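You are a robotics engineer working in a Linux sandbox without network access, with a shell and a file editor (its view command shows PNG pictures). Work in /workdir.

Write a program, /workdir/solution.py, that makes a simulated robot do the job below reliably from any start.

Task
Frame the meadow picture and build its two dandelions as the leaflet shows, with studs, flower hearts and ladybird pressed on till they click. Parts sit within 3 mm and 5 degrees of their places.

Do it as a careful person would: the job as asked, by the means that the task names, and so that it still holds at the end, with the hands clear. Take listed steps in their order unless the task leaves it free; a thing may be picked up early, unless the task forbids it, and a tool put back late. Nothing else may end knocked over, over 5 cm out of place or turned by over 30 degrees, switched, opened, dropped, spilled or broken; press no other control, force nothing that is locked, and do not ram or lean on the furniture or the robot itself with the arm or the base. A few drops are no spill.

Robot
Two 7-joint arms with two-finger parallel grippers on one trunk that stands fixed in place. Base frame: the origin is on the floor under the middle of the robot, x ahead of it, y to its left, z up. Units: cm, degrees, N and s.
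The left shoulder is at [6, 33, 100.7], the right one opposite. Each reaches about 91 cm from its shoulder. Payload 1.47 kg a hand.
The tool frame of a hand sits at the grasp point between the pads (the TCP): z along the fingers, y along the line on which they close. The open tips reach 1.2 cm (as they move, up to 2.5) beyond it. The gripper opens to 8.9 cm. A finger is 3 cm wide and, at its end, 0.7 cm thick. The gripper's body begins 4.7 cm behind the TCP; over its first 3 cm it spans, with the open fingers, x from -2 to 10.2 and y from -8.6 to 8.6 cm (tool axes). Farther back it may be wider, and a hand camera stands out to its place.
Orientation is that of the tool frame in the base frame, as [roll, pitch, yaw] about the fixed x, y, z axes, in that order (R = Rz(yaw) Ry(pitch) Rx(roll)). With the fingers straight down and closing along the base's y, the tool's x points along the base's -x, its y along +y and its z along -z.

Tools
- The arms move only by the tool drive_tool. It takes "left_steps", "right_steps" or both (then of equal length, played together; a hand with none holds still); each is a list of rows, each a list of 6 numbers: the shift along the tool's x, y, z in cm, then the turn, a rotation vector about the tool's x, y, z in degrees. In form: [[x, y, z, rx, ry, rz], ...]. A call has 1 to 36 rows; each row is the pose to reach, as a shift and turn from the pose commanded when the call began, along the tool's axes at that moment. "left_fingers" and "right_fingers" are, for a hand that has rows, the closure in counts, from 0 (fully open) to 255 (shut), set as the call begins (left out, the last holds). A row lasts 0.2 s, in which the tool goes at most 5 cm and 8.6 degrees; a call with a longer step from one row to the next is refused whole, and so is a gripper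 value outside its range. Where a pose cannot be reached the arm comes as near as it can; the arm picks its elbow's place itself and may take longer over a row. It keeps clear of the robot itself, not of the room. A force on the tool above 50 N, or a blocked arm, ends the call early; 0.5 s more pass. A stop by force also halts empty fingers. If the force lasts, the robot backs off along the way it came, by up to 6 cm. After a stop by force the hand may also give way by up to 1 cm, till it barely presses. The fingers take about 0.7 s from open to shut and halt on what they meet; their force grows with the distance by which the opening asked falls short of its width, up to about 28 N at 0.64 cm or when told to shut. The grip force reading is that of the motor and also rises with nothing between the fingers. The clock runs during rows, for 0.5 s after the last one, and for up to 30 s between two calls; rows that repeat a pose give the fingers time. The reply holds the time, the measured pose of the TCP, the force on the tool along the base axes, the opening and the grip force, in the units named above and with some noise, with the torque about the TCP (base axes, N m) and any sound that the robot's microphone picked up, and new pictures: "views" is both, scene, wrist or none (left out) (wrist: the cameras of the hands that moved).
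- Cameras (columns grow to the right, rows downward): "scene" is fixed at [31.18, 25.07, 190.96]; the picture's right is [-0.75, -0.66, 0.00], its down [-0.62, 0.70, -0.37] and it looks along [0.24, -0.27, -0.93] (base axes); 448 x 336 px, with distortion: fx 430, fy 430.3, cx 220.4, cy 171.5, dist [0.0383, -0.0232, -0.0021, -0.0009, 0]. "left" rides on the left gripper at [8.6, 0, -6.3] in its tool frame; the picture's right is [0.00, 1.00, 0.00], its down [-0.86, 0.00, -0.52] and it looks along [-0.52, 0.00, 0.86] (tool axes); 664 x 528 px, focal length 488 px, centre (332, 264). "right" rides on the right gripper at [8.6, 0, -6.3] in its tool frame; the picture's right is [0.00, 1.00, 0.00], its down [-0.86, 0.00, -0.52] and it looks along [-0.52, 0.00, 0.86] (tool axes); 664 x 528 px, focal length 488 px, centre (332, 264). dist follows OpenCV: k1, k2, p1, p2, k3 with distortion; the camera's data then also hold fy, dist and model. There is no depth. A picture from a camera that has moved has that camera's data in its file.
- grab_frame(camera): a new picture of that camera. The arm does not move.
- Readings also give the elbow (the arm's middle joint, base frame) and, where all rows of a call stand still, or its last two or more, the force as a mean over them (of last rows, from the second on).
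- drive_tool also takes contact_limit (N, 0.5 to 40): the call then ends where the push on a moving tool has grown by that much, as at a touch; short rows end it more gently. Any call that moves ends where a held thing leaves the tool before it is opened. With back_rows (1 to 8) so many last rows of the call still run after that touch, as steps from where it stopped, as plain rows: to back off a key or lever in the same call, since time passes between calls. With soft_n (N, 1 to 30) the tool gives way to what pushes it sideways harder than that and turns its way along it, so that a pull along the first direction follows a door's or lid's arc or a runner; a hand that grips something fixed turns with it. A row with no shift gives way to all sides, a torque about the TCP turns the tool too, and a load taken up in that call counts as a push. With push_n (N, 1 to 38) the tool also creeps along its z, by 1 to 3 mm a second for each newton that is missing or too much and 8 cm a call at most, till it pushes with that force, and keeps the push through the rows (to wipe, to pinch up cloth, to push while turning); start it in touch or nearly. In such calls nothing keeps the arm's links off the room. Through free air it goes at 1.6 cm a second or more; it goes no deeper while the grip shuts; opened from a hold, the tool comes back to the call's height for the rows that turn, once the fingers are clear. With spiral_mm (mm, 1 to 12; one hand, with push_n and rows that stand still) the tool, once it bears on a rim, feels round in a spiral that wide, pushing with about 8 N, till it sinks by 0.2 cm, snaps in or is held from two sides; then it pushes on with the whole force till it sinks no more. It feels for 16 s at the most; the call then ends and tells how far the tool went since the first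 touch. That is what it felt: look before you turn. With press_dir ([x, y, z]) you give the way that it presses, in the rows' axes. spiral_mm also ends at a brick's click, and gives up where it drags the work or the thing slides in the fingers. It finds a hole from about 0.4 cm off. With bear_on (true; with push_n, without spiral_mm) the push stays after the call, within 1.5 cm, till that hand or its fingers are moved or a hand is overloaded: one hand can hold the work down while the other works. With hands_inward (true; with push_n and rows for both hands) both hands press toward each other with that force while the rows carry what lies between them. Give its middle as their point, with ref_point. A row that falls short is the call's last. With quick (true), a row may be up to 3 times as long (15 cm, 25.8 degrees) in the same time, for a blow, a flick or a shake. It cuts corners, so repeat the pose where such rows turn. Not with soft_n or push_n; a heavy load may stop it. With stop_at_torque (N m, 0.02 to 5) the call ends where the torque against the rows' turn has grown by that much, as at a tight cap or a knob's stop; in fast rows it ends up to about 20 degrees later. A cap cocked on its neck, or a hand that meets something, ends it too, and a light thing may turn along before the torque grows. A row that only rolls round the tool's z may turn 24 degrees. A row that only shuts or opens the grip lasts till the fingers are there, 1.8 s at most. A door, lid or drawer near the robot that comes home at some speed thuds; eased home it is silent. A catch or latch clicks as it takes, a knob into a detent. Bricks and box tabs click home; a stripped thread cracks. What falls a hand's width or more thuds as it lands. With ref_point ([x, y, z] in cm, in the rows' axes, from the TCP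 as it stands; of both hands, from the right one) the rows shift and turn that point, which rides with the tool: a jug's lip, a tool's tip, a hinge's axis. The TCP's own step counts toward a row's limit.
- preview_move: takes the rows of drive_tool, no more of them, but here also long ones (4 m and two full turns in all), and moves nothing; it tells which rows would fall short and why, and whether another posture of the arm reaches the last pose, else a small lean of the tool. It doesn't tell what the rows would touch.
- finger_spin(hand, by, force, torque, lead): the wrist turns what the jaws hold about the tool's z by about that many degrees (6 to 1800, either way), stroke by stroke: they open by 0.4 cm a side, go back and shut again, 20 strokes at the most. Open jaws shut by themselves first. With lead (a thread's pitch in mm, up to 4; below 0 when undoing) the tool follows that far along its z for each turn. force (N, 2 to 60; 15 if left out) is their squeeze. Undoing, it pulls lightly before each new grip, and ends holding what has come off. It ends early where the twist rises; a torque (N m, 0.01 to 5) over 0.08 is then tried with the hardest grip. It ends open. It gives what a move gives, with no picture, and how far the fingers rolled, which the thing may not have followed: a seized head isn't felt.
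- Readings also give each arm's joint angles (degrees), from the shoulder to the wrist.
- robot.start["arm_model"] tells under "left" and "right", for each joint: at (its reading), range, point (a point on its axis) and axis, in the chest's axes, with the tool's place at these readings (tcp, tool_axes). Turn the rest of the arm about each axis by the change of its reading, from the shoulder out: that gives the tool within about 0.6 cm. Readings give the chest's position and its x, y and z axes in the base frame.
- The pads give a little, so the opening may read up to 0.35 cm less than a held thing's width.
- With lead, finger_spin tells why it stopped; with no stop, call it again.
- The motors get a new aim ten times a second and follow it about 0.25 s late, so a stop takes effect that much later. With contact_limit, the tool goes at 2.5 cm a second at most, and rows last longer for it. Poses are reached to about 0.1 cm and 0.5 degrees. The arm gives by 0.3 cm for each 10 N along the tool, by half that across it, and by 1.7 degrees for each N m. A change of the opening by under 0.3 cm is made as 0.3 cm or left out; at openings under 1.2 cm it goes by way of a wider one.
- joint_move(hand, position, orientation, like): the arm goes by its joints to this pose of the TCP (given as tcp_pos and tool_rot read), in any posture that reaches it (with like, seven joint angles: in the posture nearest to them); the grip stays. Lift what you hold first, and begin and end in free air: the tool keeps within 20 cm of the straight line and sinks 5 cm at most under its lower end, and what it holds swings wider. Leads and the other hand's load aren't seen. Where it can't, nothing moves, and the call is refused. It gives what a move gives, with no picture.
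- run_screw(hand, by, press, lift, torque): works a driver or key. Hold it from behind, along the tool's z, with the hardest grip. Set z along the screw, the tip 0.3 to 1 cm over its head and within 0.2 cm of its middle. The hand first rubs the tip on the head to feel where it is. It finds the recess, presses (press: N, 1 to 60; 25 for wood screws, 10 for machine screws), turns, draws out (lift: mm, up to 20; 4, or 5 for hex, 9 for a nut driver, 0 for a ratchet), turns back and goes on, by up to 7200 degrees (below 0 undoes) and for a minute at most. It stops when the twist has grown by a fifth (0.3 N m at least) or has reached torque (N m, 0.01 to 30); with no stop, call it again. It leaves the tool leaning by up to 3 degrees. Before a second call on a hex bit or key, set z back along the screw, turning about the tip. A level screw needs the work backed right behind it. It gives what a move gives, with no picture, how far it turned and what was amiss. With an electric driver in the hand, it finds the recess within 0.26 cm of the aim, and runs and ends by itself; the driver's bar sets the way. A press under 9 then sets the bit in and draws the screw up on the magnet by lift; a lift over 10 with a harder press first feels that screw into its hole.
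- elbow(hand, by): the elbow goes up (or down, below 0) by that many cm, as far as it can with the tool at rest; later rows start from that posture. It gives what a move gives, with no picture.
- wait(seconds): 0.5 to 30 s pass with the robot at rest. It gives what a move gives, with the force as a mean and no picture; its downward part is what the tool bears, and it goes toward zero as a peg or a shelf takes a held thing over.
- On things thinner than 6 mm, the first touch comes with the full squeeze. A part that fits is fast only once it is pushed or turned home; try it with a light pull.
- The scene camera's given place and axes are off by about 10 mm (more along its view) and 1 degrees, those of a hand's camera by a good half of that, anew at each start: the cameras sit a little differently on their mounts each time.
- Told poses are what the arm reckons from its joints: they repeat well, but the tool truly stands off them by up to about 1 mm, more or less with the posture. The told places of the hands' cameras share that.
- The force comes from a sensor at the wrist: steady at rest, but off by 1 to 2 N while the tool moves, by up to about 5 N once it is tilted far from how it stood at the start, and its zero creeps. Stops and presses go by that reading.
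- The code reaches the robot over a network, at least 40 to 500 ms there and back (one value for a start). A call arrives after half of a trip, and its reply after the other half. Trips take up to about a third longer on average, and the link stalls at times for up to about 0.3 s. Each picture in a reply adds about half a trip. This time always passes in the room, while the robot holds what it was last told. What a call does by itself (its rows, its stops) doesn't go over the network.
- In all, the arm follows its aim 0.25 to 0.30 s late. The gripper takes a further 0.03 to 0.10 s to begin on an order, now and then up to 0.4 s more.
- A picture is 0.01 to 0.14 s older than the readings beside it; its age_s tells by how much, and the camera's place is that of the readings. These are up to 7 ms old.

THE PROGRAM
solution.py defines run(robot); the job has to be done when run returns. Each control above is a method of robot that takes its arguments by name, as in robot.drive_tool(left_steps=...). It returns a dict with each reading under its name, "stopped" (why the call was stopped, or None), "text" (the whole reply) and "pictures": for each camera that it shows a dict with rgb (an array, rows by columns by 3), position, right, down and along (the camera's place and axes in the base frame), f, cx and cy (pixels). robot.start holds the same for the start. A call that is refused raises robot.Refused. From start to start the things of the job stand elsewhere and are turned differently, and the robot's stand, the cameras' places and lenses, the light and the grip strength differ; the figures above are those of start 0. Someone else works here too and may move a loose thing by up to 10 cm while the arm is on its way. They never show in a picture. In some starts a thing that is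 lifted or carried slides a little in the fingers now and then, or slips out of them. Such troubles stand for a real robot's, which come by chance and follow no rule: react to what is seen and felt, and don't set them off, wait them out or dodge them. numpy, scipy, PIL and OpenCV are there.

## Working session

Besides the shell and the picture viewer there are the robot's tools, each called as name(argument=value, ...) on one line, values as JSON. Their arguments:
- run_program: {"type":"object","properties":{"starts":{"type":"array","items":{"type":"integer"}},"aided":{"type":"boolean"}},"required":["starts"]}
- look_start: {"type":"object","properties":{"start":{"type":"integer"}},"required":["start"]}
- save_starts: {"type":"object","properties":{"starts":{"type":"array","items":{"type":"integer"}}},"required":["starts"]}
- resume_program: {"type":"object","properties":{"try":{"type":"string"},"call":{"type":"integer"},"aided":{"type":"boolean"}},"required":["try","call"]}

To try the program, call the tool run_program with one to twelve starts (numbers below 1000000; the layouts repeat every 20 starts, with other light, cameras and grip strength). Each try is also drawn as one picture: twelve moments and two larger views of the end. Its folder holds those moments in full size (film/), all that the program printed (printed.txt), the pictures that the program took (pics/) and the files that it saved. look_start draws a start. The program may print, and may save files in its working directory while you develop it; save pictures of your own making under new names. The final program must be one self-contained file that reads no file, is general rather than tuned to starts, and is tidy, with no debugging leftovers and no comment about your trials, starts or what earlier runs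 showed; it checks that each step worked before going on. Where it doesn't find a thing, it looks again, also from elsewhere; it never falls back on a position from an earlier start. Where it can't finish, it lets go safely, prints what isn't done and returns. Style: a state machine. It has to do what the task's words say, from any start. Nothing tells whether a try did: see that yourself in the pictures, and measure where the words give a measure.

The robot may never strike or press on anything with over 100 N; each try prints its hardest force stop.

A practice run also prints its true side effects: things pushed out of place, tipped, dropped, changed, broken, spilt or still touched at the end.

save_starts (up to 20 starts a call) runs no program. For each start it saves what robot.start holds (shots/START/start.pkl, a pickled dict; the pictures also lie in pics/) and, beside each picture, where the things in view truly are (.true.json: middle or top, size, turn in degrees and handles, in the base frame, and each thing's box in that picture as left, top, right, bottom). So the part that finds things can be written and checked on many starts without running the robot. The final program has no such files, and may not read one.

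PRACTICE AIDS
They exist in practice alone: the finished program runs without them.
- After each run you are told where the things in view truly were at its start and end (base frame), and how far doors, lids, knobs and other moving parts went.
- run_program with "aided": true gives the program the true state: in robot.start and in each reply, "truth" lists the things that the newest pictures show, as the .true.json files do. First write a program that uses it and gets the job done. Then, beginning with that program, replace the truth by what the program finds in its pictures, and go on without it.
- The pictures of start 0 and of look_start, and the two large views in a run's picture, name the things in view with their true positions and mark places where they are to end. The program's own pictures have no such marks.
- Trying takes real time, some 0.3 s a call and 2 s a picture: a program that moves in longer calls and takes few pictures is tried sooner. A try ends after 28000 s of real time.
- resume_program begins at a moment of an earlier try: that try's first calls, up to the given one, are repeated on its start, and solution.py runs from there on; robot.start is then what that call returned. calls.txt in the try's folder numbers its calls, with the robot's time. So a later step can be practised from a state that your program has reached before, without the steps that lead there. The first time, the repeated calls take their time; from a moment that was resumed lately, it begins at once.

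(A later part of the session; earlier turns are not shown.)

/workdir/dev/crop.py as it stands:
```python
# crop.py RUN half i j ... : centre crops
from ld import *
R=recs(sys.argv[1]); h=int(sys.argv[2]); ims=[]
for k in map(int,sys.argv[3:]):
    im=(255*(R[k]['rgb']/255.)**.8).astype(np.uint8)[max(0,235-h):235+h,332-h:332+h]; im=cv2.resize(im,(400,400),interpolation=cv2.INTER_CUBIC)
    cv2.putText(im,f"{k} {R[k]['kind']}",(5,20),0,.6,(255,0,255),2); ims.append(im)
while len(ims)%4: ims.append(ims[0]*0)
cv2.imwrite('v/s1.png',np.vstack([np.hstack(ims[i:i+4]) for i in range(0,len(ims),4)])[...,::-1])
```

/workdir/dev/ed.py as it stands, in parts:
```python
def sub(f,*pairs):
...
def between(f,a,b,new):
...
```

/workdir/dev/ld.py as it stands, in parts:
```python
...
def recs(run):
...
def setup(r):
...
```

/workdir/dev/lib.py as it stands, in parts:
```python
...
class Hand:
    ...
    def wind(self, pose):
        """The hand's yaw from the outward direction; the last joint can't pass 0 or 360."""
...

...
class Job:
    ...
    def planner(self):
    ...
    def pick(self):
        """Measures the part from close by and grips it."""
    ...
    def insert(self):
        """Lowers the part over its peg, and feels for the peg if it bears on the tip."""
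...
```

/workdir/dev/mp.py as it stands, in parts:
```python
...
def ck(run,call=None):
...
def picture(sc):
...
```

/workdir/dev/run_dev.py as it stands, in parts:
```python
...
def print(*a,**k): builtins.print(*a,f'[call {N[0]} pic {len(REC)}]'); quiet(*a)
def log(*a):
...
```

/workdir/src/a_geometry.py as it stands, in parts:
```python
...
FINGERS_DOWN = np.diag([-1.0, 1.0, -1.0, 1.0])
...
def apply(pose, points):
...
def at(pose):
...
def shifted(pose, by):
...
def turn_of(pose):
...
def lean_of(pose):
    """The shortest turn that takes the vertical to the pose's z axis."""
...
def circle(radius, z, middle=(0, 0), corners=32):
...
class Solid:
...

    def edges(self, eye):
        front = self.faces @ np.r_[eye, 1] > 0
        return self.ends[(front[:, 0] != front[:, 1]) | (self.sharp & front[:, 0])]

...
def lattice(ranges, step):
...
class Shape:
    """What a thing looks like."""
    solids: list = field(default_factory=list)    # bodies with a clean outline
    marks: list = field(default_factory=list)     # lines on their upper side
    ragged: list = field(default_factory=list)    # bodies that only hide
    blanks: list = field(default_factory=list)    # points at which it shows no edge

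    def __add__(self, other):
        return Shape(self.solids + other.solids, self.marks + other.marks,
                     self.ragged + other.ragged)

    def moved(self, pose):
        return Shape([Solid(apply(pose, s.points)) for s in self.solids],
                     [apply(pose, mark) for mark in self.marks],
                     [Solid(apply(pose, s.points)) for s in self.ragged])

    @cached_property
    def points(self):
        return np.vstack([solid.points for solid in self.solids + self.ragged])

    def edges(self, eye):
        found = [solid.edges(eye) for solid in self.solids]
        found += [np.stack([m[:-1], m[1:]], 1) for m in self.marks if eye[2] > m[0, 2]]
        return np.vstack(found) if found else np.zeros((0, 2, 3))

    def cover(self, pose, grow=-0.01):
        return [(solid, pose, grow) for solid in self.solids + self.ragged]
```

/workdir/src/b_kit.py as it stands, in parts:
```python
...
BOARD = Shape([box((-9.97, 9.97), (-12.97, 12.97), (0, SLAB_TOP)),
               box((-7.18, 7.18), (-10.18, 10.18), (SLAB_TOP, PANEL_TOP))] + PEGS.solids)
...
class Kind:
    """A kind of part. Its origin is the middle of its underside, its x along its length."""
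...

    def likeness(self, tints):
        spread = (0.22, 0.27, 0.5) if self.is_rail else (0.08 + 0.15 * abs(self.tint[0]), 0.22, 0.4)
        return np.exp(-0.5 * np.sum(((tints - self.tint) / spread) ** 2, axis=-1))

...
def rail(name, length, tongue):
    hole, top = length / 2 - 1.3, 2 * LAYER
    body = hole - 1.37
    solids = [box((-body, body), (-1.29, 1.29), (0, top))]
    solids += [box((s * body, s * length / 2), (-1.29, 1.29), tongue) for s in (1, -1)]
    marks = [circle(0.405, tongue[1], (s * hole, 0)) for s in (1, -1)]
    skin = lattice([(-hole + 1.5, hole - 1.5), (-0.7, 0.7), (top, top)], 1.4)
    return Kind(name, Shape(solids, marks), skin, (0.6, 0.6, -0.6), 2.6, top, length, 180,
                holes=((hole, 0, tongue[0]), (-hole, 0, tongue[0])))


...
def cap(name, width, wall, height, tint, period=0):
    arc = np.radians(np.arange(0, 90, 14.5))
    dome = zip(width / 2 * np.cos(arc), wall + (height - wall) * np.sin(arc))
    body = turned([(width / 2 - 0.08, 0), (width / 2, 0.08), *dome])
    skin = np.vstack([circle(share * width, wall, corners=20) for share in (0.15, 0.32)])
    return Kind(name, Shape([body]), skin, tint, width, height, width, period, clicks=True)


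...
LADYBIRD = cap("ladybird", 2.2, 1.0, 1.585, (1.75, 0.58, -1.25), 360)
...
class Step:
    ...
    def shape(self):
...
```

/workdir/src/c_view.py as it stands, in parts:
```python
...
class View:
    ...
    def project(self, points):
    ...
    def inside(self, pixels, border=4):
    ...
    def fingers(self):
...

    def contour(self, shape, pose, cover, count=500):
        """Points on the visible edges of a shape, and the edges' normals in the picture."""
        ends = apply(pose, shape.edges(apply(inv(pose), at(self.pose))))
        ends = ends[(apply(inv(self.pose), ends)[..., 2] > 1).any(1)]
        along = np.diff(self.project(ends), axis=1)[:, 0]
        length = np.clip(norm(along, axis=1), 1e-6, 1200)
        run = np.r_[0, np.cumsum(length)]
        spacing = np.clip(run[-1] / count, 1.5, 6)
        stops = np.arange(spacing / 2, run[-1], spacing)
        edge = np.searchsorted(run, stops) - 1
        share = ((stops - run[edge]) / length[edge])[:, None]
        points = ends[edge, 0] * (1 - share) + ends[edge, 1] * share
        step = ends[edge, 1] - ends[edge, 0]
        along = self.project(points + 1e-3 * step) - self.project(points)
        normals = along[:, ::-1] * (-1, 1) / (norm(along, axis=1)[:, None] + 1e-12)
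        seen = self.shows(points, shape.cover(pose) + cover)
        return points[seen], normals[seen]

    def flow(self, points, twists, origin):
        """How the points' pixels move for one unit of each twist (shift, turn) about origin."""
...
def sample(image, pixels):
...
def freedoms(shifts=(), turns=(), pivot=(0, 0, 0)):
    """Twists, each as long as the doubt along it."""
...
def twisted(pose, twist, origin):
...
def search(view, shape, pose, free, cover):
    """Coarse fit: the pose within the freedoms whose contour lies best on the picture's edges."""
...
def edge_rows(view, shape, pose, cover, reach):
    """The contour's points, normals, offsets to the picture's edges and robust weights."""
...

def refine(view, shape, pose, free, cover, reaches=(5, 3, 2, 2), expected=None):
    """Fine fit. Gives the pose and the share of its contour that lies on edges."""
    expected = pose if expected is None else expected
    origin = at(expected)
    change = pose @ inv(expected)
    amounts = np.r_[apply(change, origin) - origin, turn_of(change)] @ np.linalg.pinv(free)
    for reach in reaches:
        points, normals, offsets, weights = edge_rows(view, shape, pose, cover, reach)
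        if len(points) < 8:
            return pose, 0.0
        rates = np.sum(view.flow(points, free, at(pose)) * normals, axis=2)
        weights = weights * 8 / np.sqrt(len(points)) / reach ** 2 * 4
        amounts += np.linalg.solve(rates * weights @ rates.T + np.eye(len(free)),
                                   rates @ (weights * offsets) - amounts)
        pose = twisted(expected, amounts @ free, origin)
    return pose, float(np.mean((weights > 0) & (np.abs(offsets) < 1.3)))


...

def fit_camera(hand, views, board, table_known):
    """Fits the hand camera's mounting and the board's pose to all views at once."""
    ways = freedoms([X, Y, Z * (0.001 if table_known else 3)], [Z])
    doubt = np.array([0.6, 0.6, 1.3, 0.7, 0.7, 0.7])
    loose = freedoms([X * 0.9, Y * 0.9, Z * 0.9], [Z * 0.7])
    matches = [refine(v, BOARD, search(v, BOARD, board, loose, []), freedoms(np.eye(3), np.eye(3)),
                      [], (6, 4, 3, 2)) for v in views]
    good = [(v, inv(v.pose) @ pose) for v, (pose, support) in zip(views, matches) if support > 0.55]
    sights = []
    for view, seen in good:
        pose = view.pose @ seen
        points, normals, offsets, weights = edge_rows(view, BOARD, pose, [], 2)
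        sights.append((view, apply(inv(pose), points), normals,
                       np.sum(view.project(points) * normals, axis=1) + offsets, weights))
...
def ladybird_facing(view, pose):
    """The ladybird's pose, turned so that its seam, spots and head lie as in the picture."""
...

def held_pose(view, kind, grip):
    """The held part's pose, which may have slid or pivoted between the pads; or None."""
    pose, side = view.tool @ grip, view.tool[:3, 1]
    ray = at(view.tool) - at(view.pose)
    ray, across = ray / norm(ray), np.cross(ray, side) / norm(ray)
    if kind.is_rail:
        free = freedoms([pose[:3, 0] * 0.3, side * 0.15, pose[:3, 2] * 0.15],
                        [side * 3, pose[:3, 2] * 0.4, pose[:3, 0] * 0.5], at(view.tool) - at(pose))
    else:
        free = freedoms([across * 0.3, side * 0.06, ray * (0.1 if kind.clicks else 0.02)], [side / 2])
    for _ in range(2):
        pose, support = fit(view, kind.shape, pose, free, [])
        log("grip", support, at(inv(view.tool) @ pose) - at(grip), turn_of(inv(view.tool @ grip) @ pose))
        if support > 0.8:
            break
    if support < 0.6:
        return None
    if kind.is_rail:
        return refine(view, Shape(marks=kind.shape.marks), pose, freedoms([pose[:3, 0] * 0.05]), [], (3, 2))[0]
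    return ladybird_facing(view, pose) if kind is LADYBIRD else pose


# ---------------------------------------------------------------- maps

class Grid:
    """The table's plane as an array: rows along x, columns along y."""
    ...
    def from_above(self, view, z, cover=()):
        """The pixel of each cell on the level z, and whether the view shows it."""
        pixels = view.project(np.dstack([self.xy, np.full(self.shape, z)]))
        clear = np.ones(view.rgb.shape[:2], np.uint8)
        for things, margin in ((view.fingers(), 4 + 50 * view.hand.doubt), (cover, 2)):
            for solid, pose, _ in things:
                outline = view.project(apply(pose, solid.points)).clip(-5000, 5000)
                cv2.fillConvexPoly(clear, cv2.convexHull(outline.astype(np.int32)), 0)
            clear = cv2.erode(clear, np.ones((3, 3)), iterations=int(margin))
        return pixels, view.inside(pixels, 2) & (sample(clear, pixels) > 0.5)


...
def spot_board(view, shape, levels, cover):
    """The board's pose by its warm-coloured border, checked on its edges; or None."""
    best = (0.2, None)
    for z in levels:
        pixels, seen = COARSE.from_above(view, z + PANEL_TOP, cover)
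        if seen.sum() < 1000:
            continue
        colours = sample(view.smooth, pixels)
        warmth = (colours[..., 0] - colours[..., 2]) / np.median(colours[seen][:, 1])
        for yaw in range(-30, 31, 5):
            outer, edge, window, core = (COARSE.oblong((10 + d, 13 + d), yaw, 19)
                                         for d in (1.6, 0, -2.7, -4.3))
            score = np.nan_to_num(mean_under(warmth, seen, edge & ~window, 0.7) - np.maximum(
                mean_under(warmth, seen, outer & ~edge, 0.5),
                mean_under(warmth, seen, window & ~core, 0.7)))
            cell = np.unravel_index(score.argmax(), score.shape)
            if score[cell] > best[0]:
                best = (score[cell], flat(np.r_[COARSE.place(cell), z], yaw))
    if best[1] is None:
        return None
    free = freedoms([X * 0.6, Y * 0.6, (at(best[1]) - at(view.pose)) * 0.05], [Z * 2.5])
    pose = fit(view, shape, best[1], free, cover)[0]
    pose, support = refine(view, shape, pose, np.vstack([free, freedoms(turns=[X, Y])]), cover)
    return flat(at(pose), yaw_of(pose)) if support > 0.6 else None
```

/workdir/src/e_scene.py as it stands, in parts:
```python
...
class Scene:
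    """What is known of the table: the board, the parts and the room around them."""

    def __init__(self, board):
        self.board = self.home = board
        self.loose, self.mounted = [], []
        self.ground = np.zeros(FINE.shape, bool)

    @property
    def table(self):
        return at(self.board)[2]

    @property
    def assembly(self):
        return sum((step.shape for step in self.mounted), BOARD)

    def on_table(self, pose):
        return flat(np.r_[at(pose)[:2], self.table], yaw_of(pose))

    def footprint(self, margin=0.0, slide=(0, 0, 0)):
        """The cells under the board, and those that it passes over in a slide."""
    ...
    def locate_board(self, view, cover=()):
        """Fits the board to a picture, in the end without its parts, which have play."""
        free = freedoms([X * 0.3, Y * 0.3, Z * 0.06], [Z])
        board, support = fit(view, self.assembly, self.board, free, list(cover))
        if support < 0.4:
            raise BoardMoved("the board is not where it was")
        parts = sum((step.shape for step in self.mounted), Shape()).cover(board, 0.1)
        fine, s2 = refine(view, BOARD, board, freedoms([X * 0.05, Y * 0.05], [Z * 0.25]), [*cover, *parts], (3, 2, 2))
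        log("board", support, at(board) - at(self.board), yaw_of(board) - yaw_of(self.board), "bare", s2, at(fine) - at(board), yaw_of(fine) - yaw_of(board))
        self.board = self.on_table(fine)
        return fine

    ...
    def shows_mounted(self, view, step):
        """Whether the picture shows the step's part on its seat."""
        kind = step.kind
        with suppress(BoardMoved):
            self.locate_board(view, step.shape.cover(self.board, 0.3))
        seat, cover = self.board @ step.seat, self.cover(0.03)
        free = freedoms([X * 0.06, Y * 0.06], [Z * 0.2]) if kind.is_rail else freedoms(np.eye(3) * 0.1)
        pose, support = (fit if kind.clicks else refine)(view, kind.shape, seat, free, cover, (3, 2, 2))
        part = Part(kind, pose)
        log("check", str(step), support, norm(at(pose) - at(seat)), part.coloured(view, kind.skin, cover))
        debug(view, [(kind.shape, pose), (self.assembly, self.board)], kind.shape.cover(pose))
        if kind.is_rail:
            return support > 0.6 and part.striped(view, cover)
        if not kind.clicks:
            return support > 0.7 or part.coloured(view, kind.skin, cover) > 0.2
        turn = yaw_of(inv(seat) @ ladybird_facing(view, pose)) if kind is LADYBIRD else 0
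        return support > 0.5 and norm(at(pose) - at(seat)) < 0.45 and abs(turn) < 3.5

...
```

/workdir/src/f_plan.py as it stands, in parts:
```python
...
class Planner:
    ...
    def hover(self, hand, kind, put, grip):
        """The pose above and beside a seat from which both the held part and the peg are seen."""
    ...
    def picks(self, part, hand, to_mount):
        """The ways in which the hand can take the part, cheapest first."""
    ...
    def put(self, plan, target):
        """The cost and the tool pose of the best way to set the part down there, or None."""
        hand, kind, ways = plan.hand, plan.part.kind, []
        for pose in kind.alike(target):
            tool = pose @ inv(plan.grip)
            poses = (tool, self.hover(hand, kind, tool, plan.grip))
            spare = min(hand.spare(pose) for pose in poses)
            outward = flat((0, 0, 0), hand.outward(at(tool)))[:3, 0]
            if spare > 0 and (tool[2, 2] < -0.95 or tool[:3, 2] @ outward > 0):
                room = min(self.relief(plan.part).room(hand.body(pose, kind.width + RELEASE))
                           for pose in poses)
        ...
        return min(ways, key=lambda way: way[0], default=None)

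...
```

```bash
cd /workdir/runs; for k in 3 16 19; do echo "== $k"; grep -B4 -m1 "^SET_ASIDE" 025_start$k/log.txt | cut -c1-150; done; echo; grep -h -B8 -A1 "    spiral" 025_start{3,10,18,12}/log.txt | grep -v "board\|pegs\|#" | cut -c1-110 | head -90
```

```text
== 3
    press 20.0 True [0.05, -0.05, 0.11]
PICK ladybird [ 50. -25.] right wind 230 lean 0 cost 2.4 spot None | call 435 pic 103 t 854 real 536
    width 2.11
    grip 0.89 [0.11, -0.01, -0.2] [-0.06, 0.22, -0.0]
SET_ASIDE | call 448 pic 105 t 876 
== 16
PICK ladybird [ 54.  -41.3] right wind 272 lean 0 cost 4.9 spot None | call 454 pic 106 t 1002 real 599
    width 2.21
    grip 0.67 [0.05, 0.03, -0.13] [-0.0, 0.19, -0.0]
    grip 0.93 [0.19, 0.03, -0.24] [0.0, 0.55, 0.0]
SET_ASIDE | call 467 pic 108 t 1030 
== 19
    check grey small ring (right flower) 0.9 0.09 0.03
PICK yellow heart [44.2 11. ] left wind 180 lean 0 cost 2.8 spot None | call 390 pic 93 t 710 real 474
    width 1.96
    grip 0.95 [0.16, 0.01, -0.19] [-0.0, -0.28, 0.0]
SET_ASIDE | call 398 pic 95 t 723 

    grip 0.89 [-0.01, 0.01, -0.01] [-0.0, -0.12, -0.0]
    touch [0.0, 0.02, 0.83]
    grip 0.94 [0.04, -0.01, -0.04] [0.0, -0.16, -0.0]
    insert [0.89] 0.85 False
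    grip 0.9 [-0.01, -0.01, -0.02] [0.0, -0.08, -0.0]
    spiral [0.38] [0.07, 0.04, 0.33]
--
    grip 0.93 [0.0, 0.0, -0.01] [-0.0, -0.13, 0.0]
    touch [-0.04, 0.06, 0.84]
    grip 0.93 [-0.03, -0.0, 0.05] [-0.0, 0.12, 0.0]
    insert [0.84] 0.85 False
    grip 0.9 [-0.05, 0.0, 0.06] [-0.0, 0.25, -0.0]
    spiral [0.27] [-0.08, 0.04, 0.37]
--
    grip 0.92 [0.01, 0.02, -0.03] [-0.0, -0.21, 0.0]
    touch [0.01, 0.01, 1.07]
    grip 0.98 [-0.06, -0.01, 0.1] [0.0, 0.25, -0.0]
    insert [0.98] 0.85 False
    grip 0.99 [-0.14, 0.0, 0.03] [0.0, 0.33, -0.0]
    spiral [0.21] [-0.29, 0.14, 0.32]
--
    grip 0.99 [0.02, 0.01, 0.08] [0.06, 0.53, 0.07]
    touch [0.01, 0.04, 0.71]
    grip 0.93 [-0.06, -0.02, -0.11] [-0.12, -0.51, -0.2]
    insert [0.93, 0.73] 1.75 False
    grip 0.86 [-0.06, -0.03, -0.2] [-0.17, -0.79, -0.14]
    spiral [0.28, -0.07] [0.03, 0.0, -0.19]
--
    grip 0.91 [-0.08, -0.0, 0.09] [-0.0, 0.07, -0.0]
    touch [-0.0, 0.03, 0.77]
    grip 0.91 [0.09, -0.0, -0.11] [-0.0, -0.27, -0.0]
    insert [0.92] 0.85 False
    grip 0.92 [-0.01, 0.0, 0.01] [0.0, -0.08, -0.0]
    spiral [0.36] [-0.08, 0.1, 0.25]
--
    grip 0.98 [0.08, -0.02, -0.08] [-0.0, -0.26, 0.0]
    touch [-0.08, -0.03, 0.82]
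    grip 0.89 [-0.09, 0.01, 0.12] [0.0, 0.27, -0.0]
    insert [0.75] 0.85 False
    grip 0.9 [-0.05, -0.0, 0.05] [-0.0, 0.06, -0.0]
    spiral [0.15] [-0.1, 0.03, 0.32]
--
    grip 0.84 [0.07, 0.0, -0.07] [0.01, -0.29, 0.0]
    touch [0.01, 0.09, 0.86]
    grip 0.9 [0.09, -0.01, -0.14] [-0.0, -0.41, -0.0]
    insert [1.05] 0.85 False
    grip 0.84 [-0.14, 0.01, 0.18] [-0.0, 0.13, 0.0]
    spiral [0.15] [0.01, 0.08, 0.19]
--
    grip 0.9 [-0.06, 0.01, -0.1] [0.13, -0.54, 0.17]
    touch [-0.02, -0.0, 0.82]
    grip 0.89 [-0.0, 0.01, 0.0] [-0.09, 0.08, -0.11]
    insert [0.81, 0.85] 1.75 False
    grip 0.84 [0.01, 0.01, 0.05] [0.26, 0.26, 0.19]
    spiral [0.38, -0.08] [-0.13, -0.17, 0.13]
--
    grip 0.85 [-0.09, -0.02, 0.08] [-0.09, -0.62, -0.02]
    touch [0.02, 0.02, 0.74]
    grip 0.86 [0.06, 0.03, -0.12] [0.19, 0.13, 0.15]
    insert [0.81, 0.9] 1.75 False
    grip 0.82 [-0.05, 0.01, -0.06] [0.01, 0.1, 0.04]
    spiral [0.22, 0.01] [-0.2, -0.15, -0.1]
```

```bash
cd /workdir; python3 dev/crop.py 025_start17 200 33 115 116 117 118 121 129 134
```

```text
(no output)
```

View /workdir/v/s1.png

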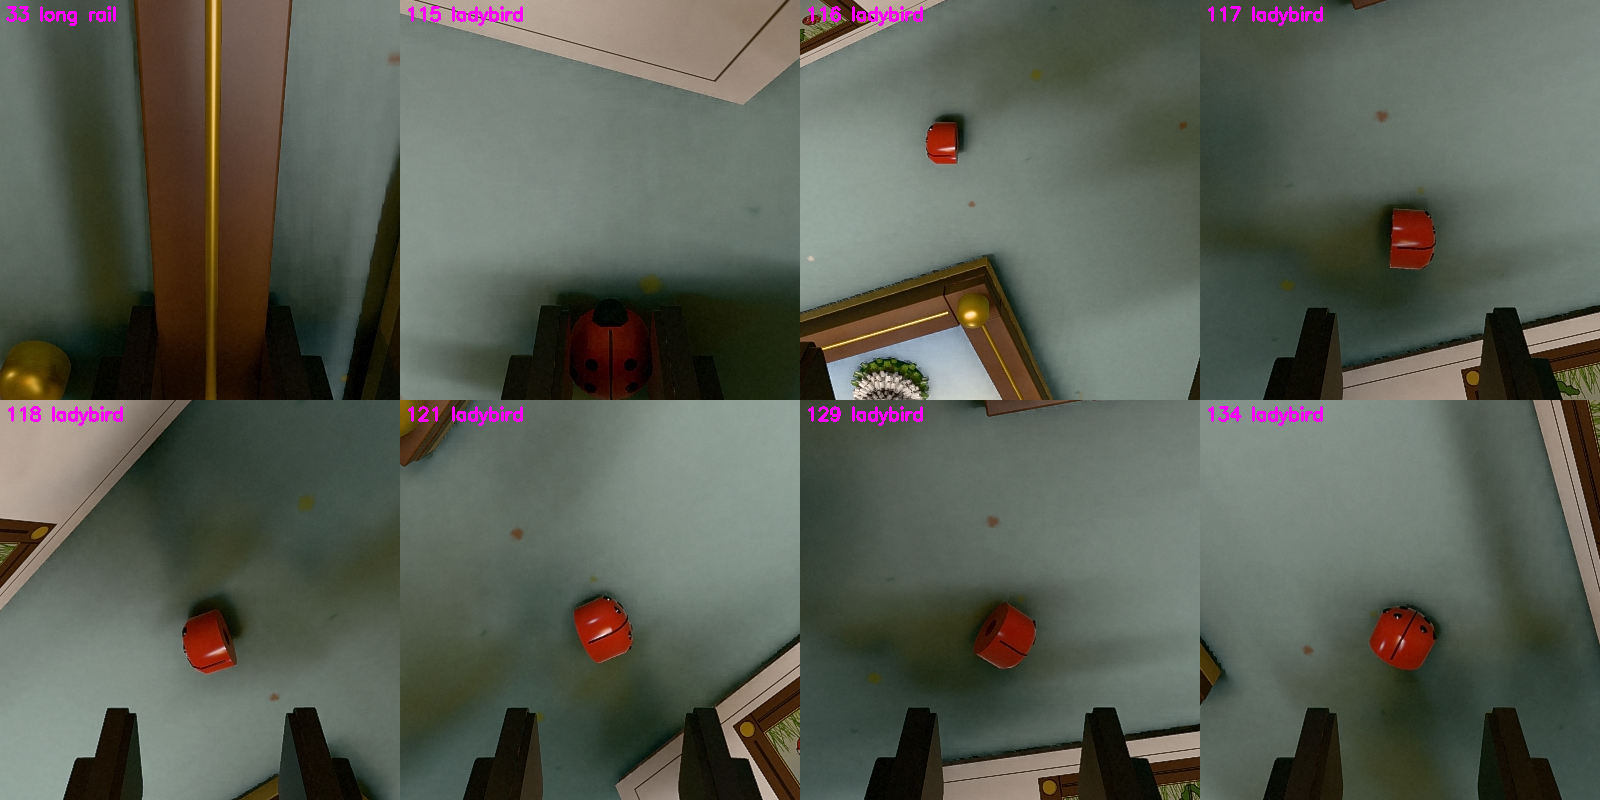

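```bash
cd /workdir; cat > /tmp/e4.py <<'E'
import sys; sys.path.insert(0,'dev')
from ed import *
sub('src/a_geometry.py',
("""        found += [np.stack([m[:-1], m[1:]], 1) for m in self.marks if eye[2] > m[0, 2]]
""","""        found += [np.stack([m[:-1], m[1:]], 1) for m in self.marks
                  if np.cross(m[1] - m[0], m[2] - m[1]) @ (eye - m[0]) > 0]
"""),
("    marks: list = field(default_factory=list)     # lines on their upper side","    marks: list = field(default_factory=list)     # loops on them, anticlockwise from outside"),
('''    def edges(self, eye):
        found =''','''    def filling(self, step):
        """Points throughout the bodies."""
        points = lattice(zip(self.points.min(0) + 0.2, self.points.max(0) - 0.2), step)
        depths = [(points @ s.planes[:, :3].T + s.planes[:, 3]).max(1) for s in self.solids + self.ragged]
        return points[np.min(depths, axis=0) < -0.05]

    def edges(self, eye):
        found ='''))
sub('src/b_kit.py',
("""    marks = [circle(0.405, tongue[1], (s * hole, 0)) for s in (1, -1)]
""","""    marks = [circle(0.405, z, (s * hole, 0))[::way] for s in (1, -1) for z, way in zip(tongue, (-1, 1))]
"""),
("""    return Kind(name, Shape([body]), skin, tint, width, height, width, period, clicks=True)""",
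"""    shape = Shape([body], [circle(0.37, 0)[::-1]])
    return Kind(name, shape, skin, tint, width, height, width, period, clicks=True)"""),
('''    def likeness(self, tints):''','''    @property
    def middle(self):
        return Z * self.height / 2

    def likeness(self, tints):'''))
between('src/c_view.py','def refine(view','def fit_camera(','''def refine(views, shape, pose, free, cover, reaches=(5, 3, 2, 2), expected=None):
    """Fine fit. Gives the pose and the share of its contour that lies on edges."""
    expected = pose if expected is None else expected
    origin = at(expected)
    change = pose @ inv(expected)
    amounts = np.r_[apply(change, origin) - origin, turn_of(change)] @ np.linalg.pinv(free)
    for reach in reaches:
        rows = []
        for view in views:
            points, normals, offsets, weights = edge_rows(view, shape, pose, cover, reach)
            rows.append((np.sum(view.flow(points, free, at(pose)) * normals, axis=2), offsets, weights))
        rates, offsets, weights = (np.hstack(column) for column in zip(*rows))
        if len(offsets) < 8:
            return pose, 0.0
        weights = weights * 32 / np.sqrt(len(offsets)) / reach ** 2
        amounts += np.linalg.solve(rates * weights @ rates.T + np.eye(len(free)),
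                                   rates @ (weights * offsets) - amounts)
        pose = twisted(expected, amounts @ free, origin)
    return pose, float(np.mean((weights > 0) & (np.abs(offsets) < 1.3)))


def fit(view, shape, pose, free, cover, reaches=(5, 3, 2, 2)):
    return refine([view], shape, search(view, shape, pose, free, cover), free, cover, reaches, pose)


''')
between('src/c_view.py','def held_pose(','# ---------------------------------------------------------------- maps','''def held_pose(view, kind, grip):
    """The held part's pose, which may have slid or pivoted between the pads; or None."""
    expected, side = view.tool @ grip, view.tool[:3, 1]
    ray = at(view.tool) - at(view.pose)
    ray, across = ray / norm(ray), np.cross(ray, side) / norm(ray)
    if kind.is_rail:
        length, _, up = expected[:3, :3].T
        free = freedoms([length * 0.3, side * 0.15, up * 0.15], [side * 3, up * 0.4, length * 0.5],
                        at(view.tool) - at(expected))
    else:
        free = freedoms([across * 0.3, side * 0.06, ray * 0.01], [side / 2])
    pose, support = fit(view, kind.shape, expected, free, [])
    slid = kind.clicks and abs(across @ (at(pose) - at(expected))) > 0.17
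    if slid or support < 0.8:
        free = np.vstack([free, freedoms([ray * 0.1])]) if slid else free
        pose, support = fit(view, kind.shape, pose, free, [])
    log("grip", support, at(inv(view.tool) @ pose) - at(grip), turn_of(inv(view.tool @ grip) @ pose))
    if support < 0.6:
        return None
    if kind.is_rail:
        return refine([view], Shape(marks=kind.shape.marks), pose, freedoms([length * 0.05]), [], (3, 2))[0]
    return ladybird_facing(view, pose) if kind is LADYBIRD else pose


''')
sub('src/c_view.py',
("matches = [refine(v, BOARD,","matches = [refine([v], BOARD,"),
("refine(view, shape, pose, np.vstack([free","refine([view], shape, pose, np.vstack([free"),
('''    def contour(self, shape''','''    def mask(self, cover, margin):
        """The pixels that the cover takes up, and a margin of pixels round them."""
        mask = np.zeros(self.rgb.shape[:2], np.uint8)
        for solid, pose, _ in cover:
            outline = self.project(apply(pose, solid.points)).clip(-5000, 5000)
            cv2.fillConvexPoly(mask, cv2.convexHull(outline.astype(np.int32)), 1)
        return cv2.dilate(mask, np.ones((3, 3)), iterations=int(margin)) > 0

    def contour(self, shape'''),
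("""        clear = np.ones(view.rgb.shape[:2], np.uint8)
        for things, margin in ((view.fingers(), 4 + 50 * view.hand.doubt), (cover, 2)):
            for solid, pose, _ in things:
                outline = view.project(apply(pose, solid.points)).clip(-5000, 5000)
                cv2.fillConvexPoly(clear, cv2.convexHull(outline.astype(np.int32)), 0)
            clear = cv2.erode(clear, np.ones((3, 3)), iterations=int(margin))
        return pixels, view.inside(pixels, 2) & (sample(clear, pixels) > 0.5)
""","""        hidden = view.mask(view.fingers(), 6 + 50 * view.hand.doubt) | view.mask(cover, 2)
        return pixels, view.inside(pixels, 2) & (sample(hidden, pixels) < 0.5)
"""))
sub('src/e_scene.py',
("fine, s2 = refine(view,","fine, s2 = refine([view],"),
("""        pose, support = (fit if kind.clicks else refine)(view, kind.shape, seat, free, cover, (3, 2, 2))
""","""        pose, support = refine([view], kind.shape, seat, free, cover, (5, 3, 2) if kind.clicks else (3, 2, 2))
"""))
sub('src/f_plan.py',
("""            poses = (tool, self.hover(hand, kind, tool, plan.grip))
""","""            poses = (shifted(tool, Z * 0.3), self.hover(hand, kind, tool, plan.grip))
"""))
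E
python3 /tmp/e4.py; dev/mk.sh dev/run_dev.py; cat dev/t18.py | head -40; cat > /tmp/t.py <<'E'
import sys; sys.path.insert(0,'/workdir/dev')
from mp import *
job=ck('025_start12'); pl=job.planner(); sc=job.scene
cv2.imwrite('v/s1.png',picture(sc))
p=[p for p in sc.loose if p.kind.name=='yellow heart'][0]; print(at(p.pose),at(sc.board))
for h in job.hands:
    print(h.name,[(round(q.cost,1),norm(lean_of(q.pick@FINGERS_DOWN)).round(),round(h.wind(q.pick))) for q in pl.picks(p,h,False)])
R=recs('025_start15'); v,S=setup(R[22])
for pt in [(-8.7,0,1.2),(0,-11.7,1.2),(8.7,0,1.2),(0,11.7,1.2)]:
  for k in (1,2,3,4):
    v,S=setup(R[k]); v.hand.table_colour=R[22]['colour']; v.hand.camera_error=[r for r in R if r['hand']=='right'][-1]['err']; print(sample(v.tints,v.project(apply(R[20]['board'],[[pt]])))[0,0].round(2),end=' ')
  print()
E
python3 /tmp/t.py
```

```text
# in-hand truth at hover pictures
from ld import *
import os
def things(t): return t['things'] if isinstance(t,dict) else t
for run in [os.path.basename(x) for a in sys.argv[1:] for x in sorted(glob.glob(f'runs/{a}*'))]:
    D=load(f'runs/{run}/rec.pkl'); R=D['views']; T=dict(D['truth'])
    print(run)
    for k,r in enumerate(R):
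        if r['state']!='align' or r['grip'] is None: continue
        v,S=setup(r); kind=K[r['kind']]; held=v.tool@r['grip']
        want=apply(held,Z*kind.height/2); t=min(things(T[k]),key=lambda t:norm(t['centre']-want))
        print('  ',k,r['hand'][0],kind.name,t['name'],'true-exp (tool)',(v.tool[:3,:3].T@(t['centre']-want)).round(2),t['size'],{a:b for a,b in t.items() if a not in('name','centre','size','box','top','yaw')})
[84.15634782 11.50231193 74.03508327] [ 58.66823818 -13.60948367  74.03508327]
right []
left []
[0.37 0.8  0.62] [0.45 0.74 0.6 ] [0.44 0.71 0.44] [0.4  0.71 0.43] 
[0.44 0.63 0.14] [0.48 0.62 0.17] [ 0.42  0.62 -0.03] [0.43 0.72 0.25] 
[0.39 0.64 0.08] [0.41 0.63 0.14] [0.38 0.68 0.18] [0.38 0.68 0.19] 
[0.39 0.69 0.04] [0.38 0.71 0.14] [0.35 0.75 0.07] [ 0.38  0.68 -0.02] 
```

```bash
cd /workdir; ls; wc -l src/*.py dev/*.py; cat dev/mk.sh; cat src/a_geometry.py src/b_kit.py
```

```text
__pycache__
dev
pics
runs
shots
solution.py
src
src_old1
src_old2
src_old3
start0
v
   172 src/a_geometry.py
   137 src/b_kit.py
   388 src/c_view.py
   225 src/d_hand.py
   255 src/e_scene.py
   225 src/f_plan.py
   504 src/g_job.py
     4 src/h_dev.py
    20 dev/b1.py
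    30 dev/base.py
    68 dev/core0.py
     8 dev/crop.py
    24 dev/drop.py
     9 dev/ed.py
    71 dev/fitgeo.py
    52 dev/geo.py
    42 dev/jm.py
    18 dev/lay.py
    42 dev/ld.py
  1910 dev/lib.py
    10 dev/m.py
    39 dev/model_run.py
    25 dev/mp.py
     0 dev/resume_part.py
    91 dev/run_dev.py
    10 dev/sh.py
    10 dev/sh1.py
    44 dev/survey_run.py
     9 dev/t1.py
     8 dev/t10.py
     9 dev/t11.py
    11 dev/t12.py
    30 dev/t13.py
    12 dev/t14.py
    10 dev/t15.py
    30 dev/t16.py
    29 dev/t17.py
    12 dev/t18.py
    15 dev/t19.py
    14 dev/t2.py
    29 dev/t20.py
    28 dev/t21.py
    15 dev/t22.py
    15 dev/t23.py
    10 dev/t24.py
    20 dev/t25.py
    22 dev/t3.py
    14 dev/t4.py
    12 dev/t5.py
    38 dev/t6.py
    21 dev/t7.py
    29 dev/t8.py
     7 dev/t9.py
    17 dev/touch.py
    14 dev/tri.py
    51 dev/x1.py
  4964 total
#!/bin/bash
cd /workdir
cat src/[a-y]_*.py > dev/lib.py
if [ -n "$1" ]; then cat dev/lib.py "$1" > solution.py; fi
python3 -m py_compile solution.py
"""Frame the meadow picture and build its two dandelions (units: cm, degrees, N).

Each hand calibrates its camera on the picture board and maps the table. Then every
part is found, picked, measured in the fingers together with its peg, set on and checked.
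"""
from bisect import insort
from collections import Counter
from contextlib import suppress
from dataclasses import dataclass, field
from enum import Enum, auto
from functools import cache, cached_property
from itertools import islice, product, takewhile

import cv2
import numpy as np
from numpy.linalg import inv, norm
from scipy.ndimage import gaussian_filter1d
from scipy.spatial import ConvexHull
from scipy.spatial.transform import Rotation


# ---------------------------------------------------------------- geometry

X, Y, Z = np.eye(3)
FINGERS_DOWN = np.diag([-1.0, 1.0, -1.0, 1.0])


def frame(place=(0, 0, 0), turn=(0, 0, 0)):
    """A pose from a place and a rotation vector."""
    pose = np.eye(4)
    pose[:3, :3] = Rotation.from_rotvec(turn, degrees=True).as_matrix()
    pose[:3, 3] = place
    return pose


def flat(place, yaw=0.0):
    return frame(place, Z * yaw)


def apply(pose, points):
    return np.asarray(points, float) @ pose[:3, :3].T + pose[:3, 3]


def at(pose):
    return pose[:3, 3]


def shifted(pose, by):
    return frame(by) @ pose


def placed(pose, place):
    return shifted(pose, np.asarray(place) - at(pose))


def turn_of(pose):
    return Rotation.from_matrix(pose[:3, :3]).as_rotvec(degrees=True)


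def bearing(vector):
    return np.degrees(np.arctan2(vector[1], vector[0]))


def wrap(angle, period=360.0):
    return (angle + period / 2) % period - period / 2


def lean_of(pose):
    """The shortest turn that takes the vertical to the pose's z axis."""
    axis = np.cross(Z, pose[:3, 2])
    angle = np.degrees(np.arctan2(norm(axis), pose[2, 2]))
    return angle * (axis / norm(axis) if norm(axis) > 1e-9 else Y)


def yaw_of(pose):
    return bearing((frame(turn=-lean_of(pose)) @ pose)[:2, 0])


def tool_pose(place, yaw, lean=(0, 0, 0)):
    """Fingers down, the camera looking toward yaw; then the whole hand leant."""
    return frame(place, lean) @ flat((0, 0, 0), yaw) @ FINGERS_DOWN


def circle(radius, z, middle=(0, 0), corners=32):
    angle = np.linspace(0, 2 * np.pi, corners + 1)
    return np.c_[middle[0] + radius * np.cos(angle), middle[1] + radius * np.sin(angle),
                 np.full(corners + 1, z)]


class Solid:
    """A convex body that knows its outline and what it hides."""

    def __init__(self, points):
        self.points = points = np.asarray(points, float)
        hull = ConvexHull(points)
        self.planes = np.unique(hull.equations.round(4), axis=0)
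        self.middle = (points.min(0) + points.max(0)) / 2
        self.radius = norm(points - self.middle, axis=1).max()
        face, corner = np.divmod(np.arange(hull.simplices.size), 3)
        other = hull.neighbors[face, corner]
        bend = np.sum(hull.equations[face, :3] * hull.equations[other, :3], axis=1)
        keep = (face < other) & (bend < 1 - 1e-6)
        face, corner, other = face[keep], corner[keep], other[keep]
        self.ends = np.stack([points[hull.simplices[face, (corner + k) % 3]] for k in (1, 2)], 1)
        self.faces = np.stack([hull.equations[face], hull.equations[other]], 1)
        self.sharp = bend[keep] < 0.1

    def edges(self, eye):
        front = self.faces @ np.r_[eye, 1] > 0
        return self.ends[(front[:, 0] != front[:, 1]) | (self.sharp & front[:, 0])]

    def hides(self, points, eye, grow):
        ray = eye - points
        ray /= norm(ray, axis=1)[:, None]
        near = norm(np.cross(self.middle - points, ray), axis=1) < self.radius + 2 * abs(grow)
        height = points[near] @ self.planes[:, :3].T + self.planes[:, 3] - grow
        rate = ray[near] @ self.planes[:, :3].T + 1e-12
        enters = np.where(rate < 0, -height / rate, -np.inf).max(1, initial=0.05)
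        leaves = np.where(rate > 0, -height / rate, np.inf).min(1, initial=np.inf)
        near[near] = enters < leaves
        return near


def box(x, y, z):
    return Solid(list(product(x, y, z)))


def turned(profile, middle=(0, 0), corners=32):
    return Solid(np.vstack([circle(r, z, middle, corners)[:-1] for r, z in profile]))


def lattice(ranges, step):
    axes = [np.linspace(a, b, int(np.ceil(abs(b - a) / step)) + 1) for a, b in ranges]
    return np.array(list(product(*axes)))


@dataclass
class Shape:
    """What a thing looks like."""
    solids: list = field(default_factory=list)    # bodies with a clean outline
    marks: list = field(default_factory=list)     # loops on them, anticlockwise from outside
    ragged: list = field(default_factory=list)    # bodies that only hide
    blanks: list = field(default_factory=list)    # points at which it shows no edge

    def __add__(self, other):
        return Shape(self.solids + other.solids, self.marks + other.marks,
                     self.ragged + other.ragged)

    def moved(self, pose):
        return Shape([Solid(apply(pose, s.points)) for s in self.solids],
                     [apply(pose, mark) for mark in self.marks],
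                     [Solid(apply(pose, s.points)) for s in self.ragged])

    @cached_property
    def points(self):
        return np.vstack([solid.points for solid in self.solids + self.ragged])

    def filling(self, step):
        """Points throughout the bodies."""
        points = lattice(zip(self.points.min(0) + 0.2, self.points.max(0) - 0.2), step)
        depths = [(points @ s.planes[:, :3].T + s.planes[:, 3]).max(1) for s in self.solids + self.ragged]
        return points[np.min(depths, axis=0) < -0.05]

    def edges(self, eye):
        found = [solid.edges(eye) for solid in self.solids]
        found += [np.stack([m[:-1], m[1:]], 1) for m in self.marks
                  if np.cross(m[1] - m[0], m[2] - m[1]) @ (eye - m[0]) > 0]
        return np.vstack(found) if found else np.zeros((0, 2, 3))

    def cover(self, pose, grow=-0.01):
        return [(solid, pose, grow) for solid in self.solids + self.ragged]



# ---------------------------------------------------------------- the kit

SLAB_TOP, PANEL_TOP, LAYER, PEG_STUB = 1.2, 1.7, 0.9, 0.85
FRAME_TOP = SLAB_TOP + 2 * LAYER
CORNERS = [(-8.7, -11.7), (8.7, -11.7), (-8.7, 11.7), (8.7, 11.7)]
LEFT_FLOWER, RIGHT_FLOWER, LADYBIRD_PEG = (2.2, 5.2), (3.0, -3.0), (-3.6, -7.0)


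def peg(middle, foot, seat):
    top = seat + PEG_STUB
    return turned([(0.29, foot), (0.29, top - 0.13), (0.2, top)], middle, 16)


PEGS = Shape([peg(LADYBIRD_PEG, PANEL_TOP, PANEL_TOP)]
             + [peg(m, SLAB_TOP, FRAME_TOP) for m in CORNERS]
             + [peg(m, PANEL_TOP, PANEL_TOP + 3 * LAYER) for m in (LEFT_FLOWER, RIGHT_FLOWER)])
BOARD = Shape([box((-9.97, 9.97), (-12.97, 12.97), (0, SLAB_TOP)),
               box((-7.18, 7.18), (-10.18, 10.18), (SLAB_TOP, PANEL_TOP))] + PEGS.solids)


@dataclass(eq=False)
class Kind:
    """A kind of part. Its origin is the middle of its underside, its x along its length."""
    name: str
    shape: Shape
    skin: np.ndarray     # points on its upper side
    tint: tuple          # its colour against the table's, as View.tints gives it
    width: float
    height: float
    length: float
    period: float        # the turn after which it is alike again; 0 if it is round
    clicks: bool = False
    holes: tuple = ((0, 0, 0),)    # where the pegs go in

    @property
    def is_rail(self):
        return self.length > self.width

    @property
    def middle(self):
        return Z * self.height / 2

    def likeness(self, tints):
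        spread = (0.22, 0.27, 0.5) if self.is_rail else (0.08 + 0.15 * abs(self.tint[0]), 0.22, 0.4)
        return np.exp(-0.5 * np.sum(((tints - self.tint) / spread) ** 2, axis=-1))

    def alike(self, pose):
        """The poses that the part can't be told from."""
        return [pose @ flat((0, 0, 0), turn) for turn in np.arange(0, 360, self.period or 15)]


def rail(name, length, tongue):
    hole, top = length / 2 - 1.3, 2 * LAYER
    body = hole - 1.37
    solids = [box((-body, body), (-1.29, 1.29), (0, top))]
    solids += [box((s * body, s * length / 2), (-1.29, 1.29), tongue) for s in (1, -1)]
    marks = [circle(0.405, z, (s * hole, 0))[::way] for s in (1, -1) for z, way in zip(tongue, (-1, 1))]
    skin = lattice([(-hole + 1.5, hole - 1.5), (-0.7, 0.7), (top, top)], 1.4)
    return Kind(name, Shape(solids, marks), skin, (0.6, 0.6, -0.6), 2.6, top, length, 180,
                holes=((hole, 0, tongue[0]), (-hole, 0, tongue[0])))


def ring(name, width, tint):
    body = turned([(width / 2, 0), (width / 2, 0.55), (0.8, LAYER)])
    skin = np.vstack([circle(share * width, 0.75, corners=20) for share in (0.26, 0.36)])
    shape = Shape([], [circle(0.368, LAYER)], [body], list(circle(0.75, LAYER, corners=16)))
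    return Kind(name, shape, skin, tint, width, LAYER, width, 0)


def cap(name, width, wall, height, tint, period=0):
    arc = np.radians(np.arange(0, 90, 14.5))
    dome = zip(width / 2 * np.cos(arc), wall + (height - wall) * np.sin(arc))
    body = turned([(width / 2 - 0.08, 0), (width / 2, 0.08), *dome])
    skin = np.vstack([circle(share * width, wall, corners=20) for share in (0.15, 0.32)])
    shape = Shape([body], [circle(0.37, 0)[::-1]])
    return Kind(name, shape, skin, tint, width, height, width, period, clicks=True)


LONG_RAIL = rail("long rail", 26, (0, LAYER))
SHORT_RAIL = rail("short rail", 20, (LAYER, 2 * LAYER))
CALYX = ring("calyx", 5.5, (-0.11, 0.27, -0.25))
YELLOW_RING = ring("yellow wide ring", 4.7, (0.35, 0.19, 0.2))
WHITE_RING = ring("white wide ring", 4.7, (0.23, 0.98, 0.3))
ORANGE_RING = ring("orange small ring", 3.3, (0.57, 0.27, 0.0))
GREY_RING = ring("grey small ring", 3.3, (0.22, 0.98, 0.0))
STUD = cap("stud", 1.9, 0.92, 1.406, (0.5, 0.19, -0.15))
YELLOW_HEART = cap("yellow heart", 2.0, 1.03, 1.48, (0.35, 0.15, 0.2))
BROWN_HEART = cap("brown heart", 2.0, 1.03, 1.485, (0.55, 0.47, -0.72))
LADYBIRD = cap("ladybird", 2.2, 1.0, 1.585, (1.75, 0.58, -1.25), 360)
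LADYBIRD.shape.ragged.append(turned([(0.45, 0.05), (0.45, 0.85)], (1.0, 0), 12))


@dataclass(eq=False)
class Step:
    """A part's seat on the board, as the leaflet shows it."""
    kind: Kind
    seat: np.ndarray
    where: str

    def __str__(self):
        return f"{self.kind.name} ({self.where})"

    @cached_property
    def pegs(self):
        return Shape([min(PEGS.solids, key=lambda solid: norm(solid.middle[:2] - hole[:2]))
                      for hole in apply(self.seat, self.kind.holes)])

    @property
    def depth(self):
        """How far the part sinks from the peg's tip to its seat."""
        return self.pegs.points[:, 2].max() - apply(self.seat, self.kind.holes[0])[2]

    @cached_property
    def shape(self):
        return self.kind.shape.moved(self.seat)


def flower_steps(layer, left, right):
    z = PANEL_TOP + layer * LAYER
    return [Step(left, flat((*LEFT_FLOWER, z)), "left flower"),
            Step(right, flat((*RIGHT_FLOWER, z)), "right flower")]


LEAFLET = ([Step(LONG_RAIL, flat((-8.7, 0, SLAB_TOP), 90), "near side"),
            Step(LONG_RAIL, flat((8.7, 0, SLAB_TOP), 90), "far side"),
            Step(SHORT_RAIL, flat((0, -11.7, SLAB_TOP)), "right side"),
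            Step(SHORT_RAIL, flat((0, 11.7, SLAB_TOP)), "left side")]
           + [Step(STUD, flat((*corner, FRAME_TOP)), where + " corner") for corner, where
              in zip(CORNERS, ("near right", "far right", "near left", "far left"))]
           + flower_steps(0, CALYX, CALYX)
           + flower_steps(1, YELLOW_RING, WHITE_RING)
           + flower_steps(2, ORANGE_RING, GREY_RING)
           + flower_steps(3, YELLOW_HEART, BROWN_HEART)
           + [Step(LADYBIRD, flat((*LADYBIRD_PEG, PANEL_TOP), -90), "meadow")])
KINDS = list(dict.fromkeys(step.kind for step in LEAFLET))
```

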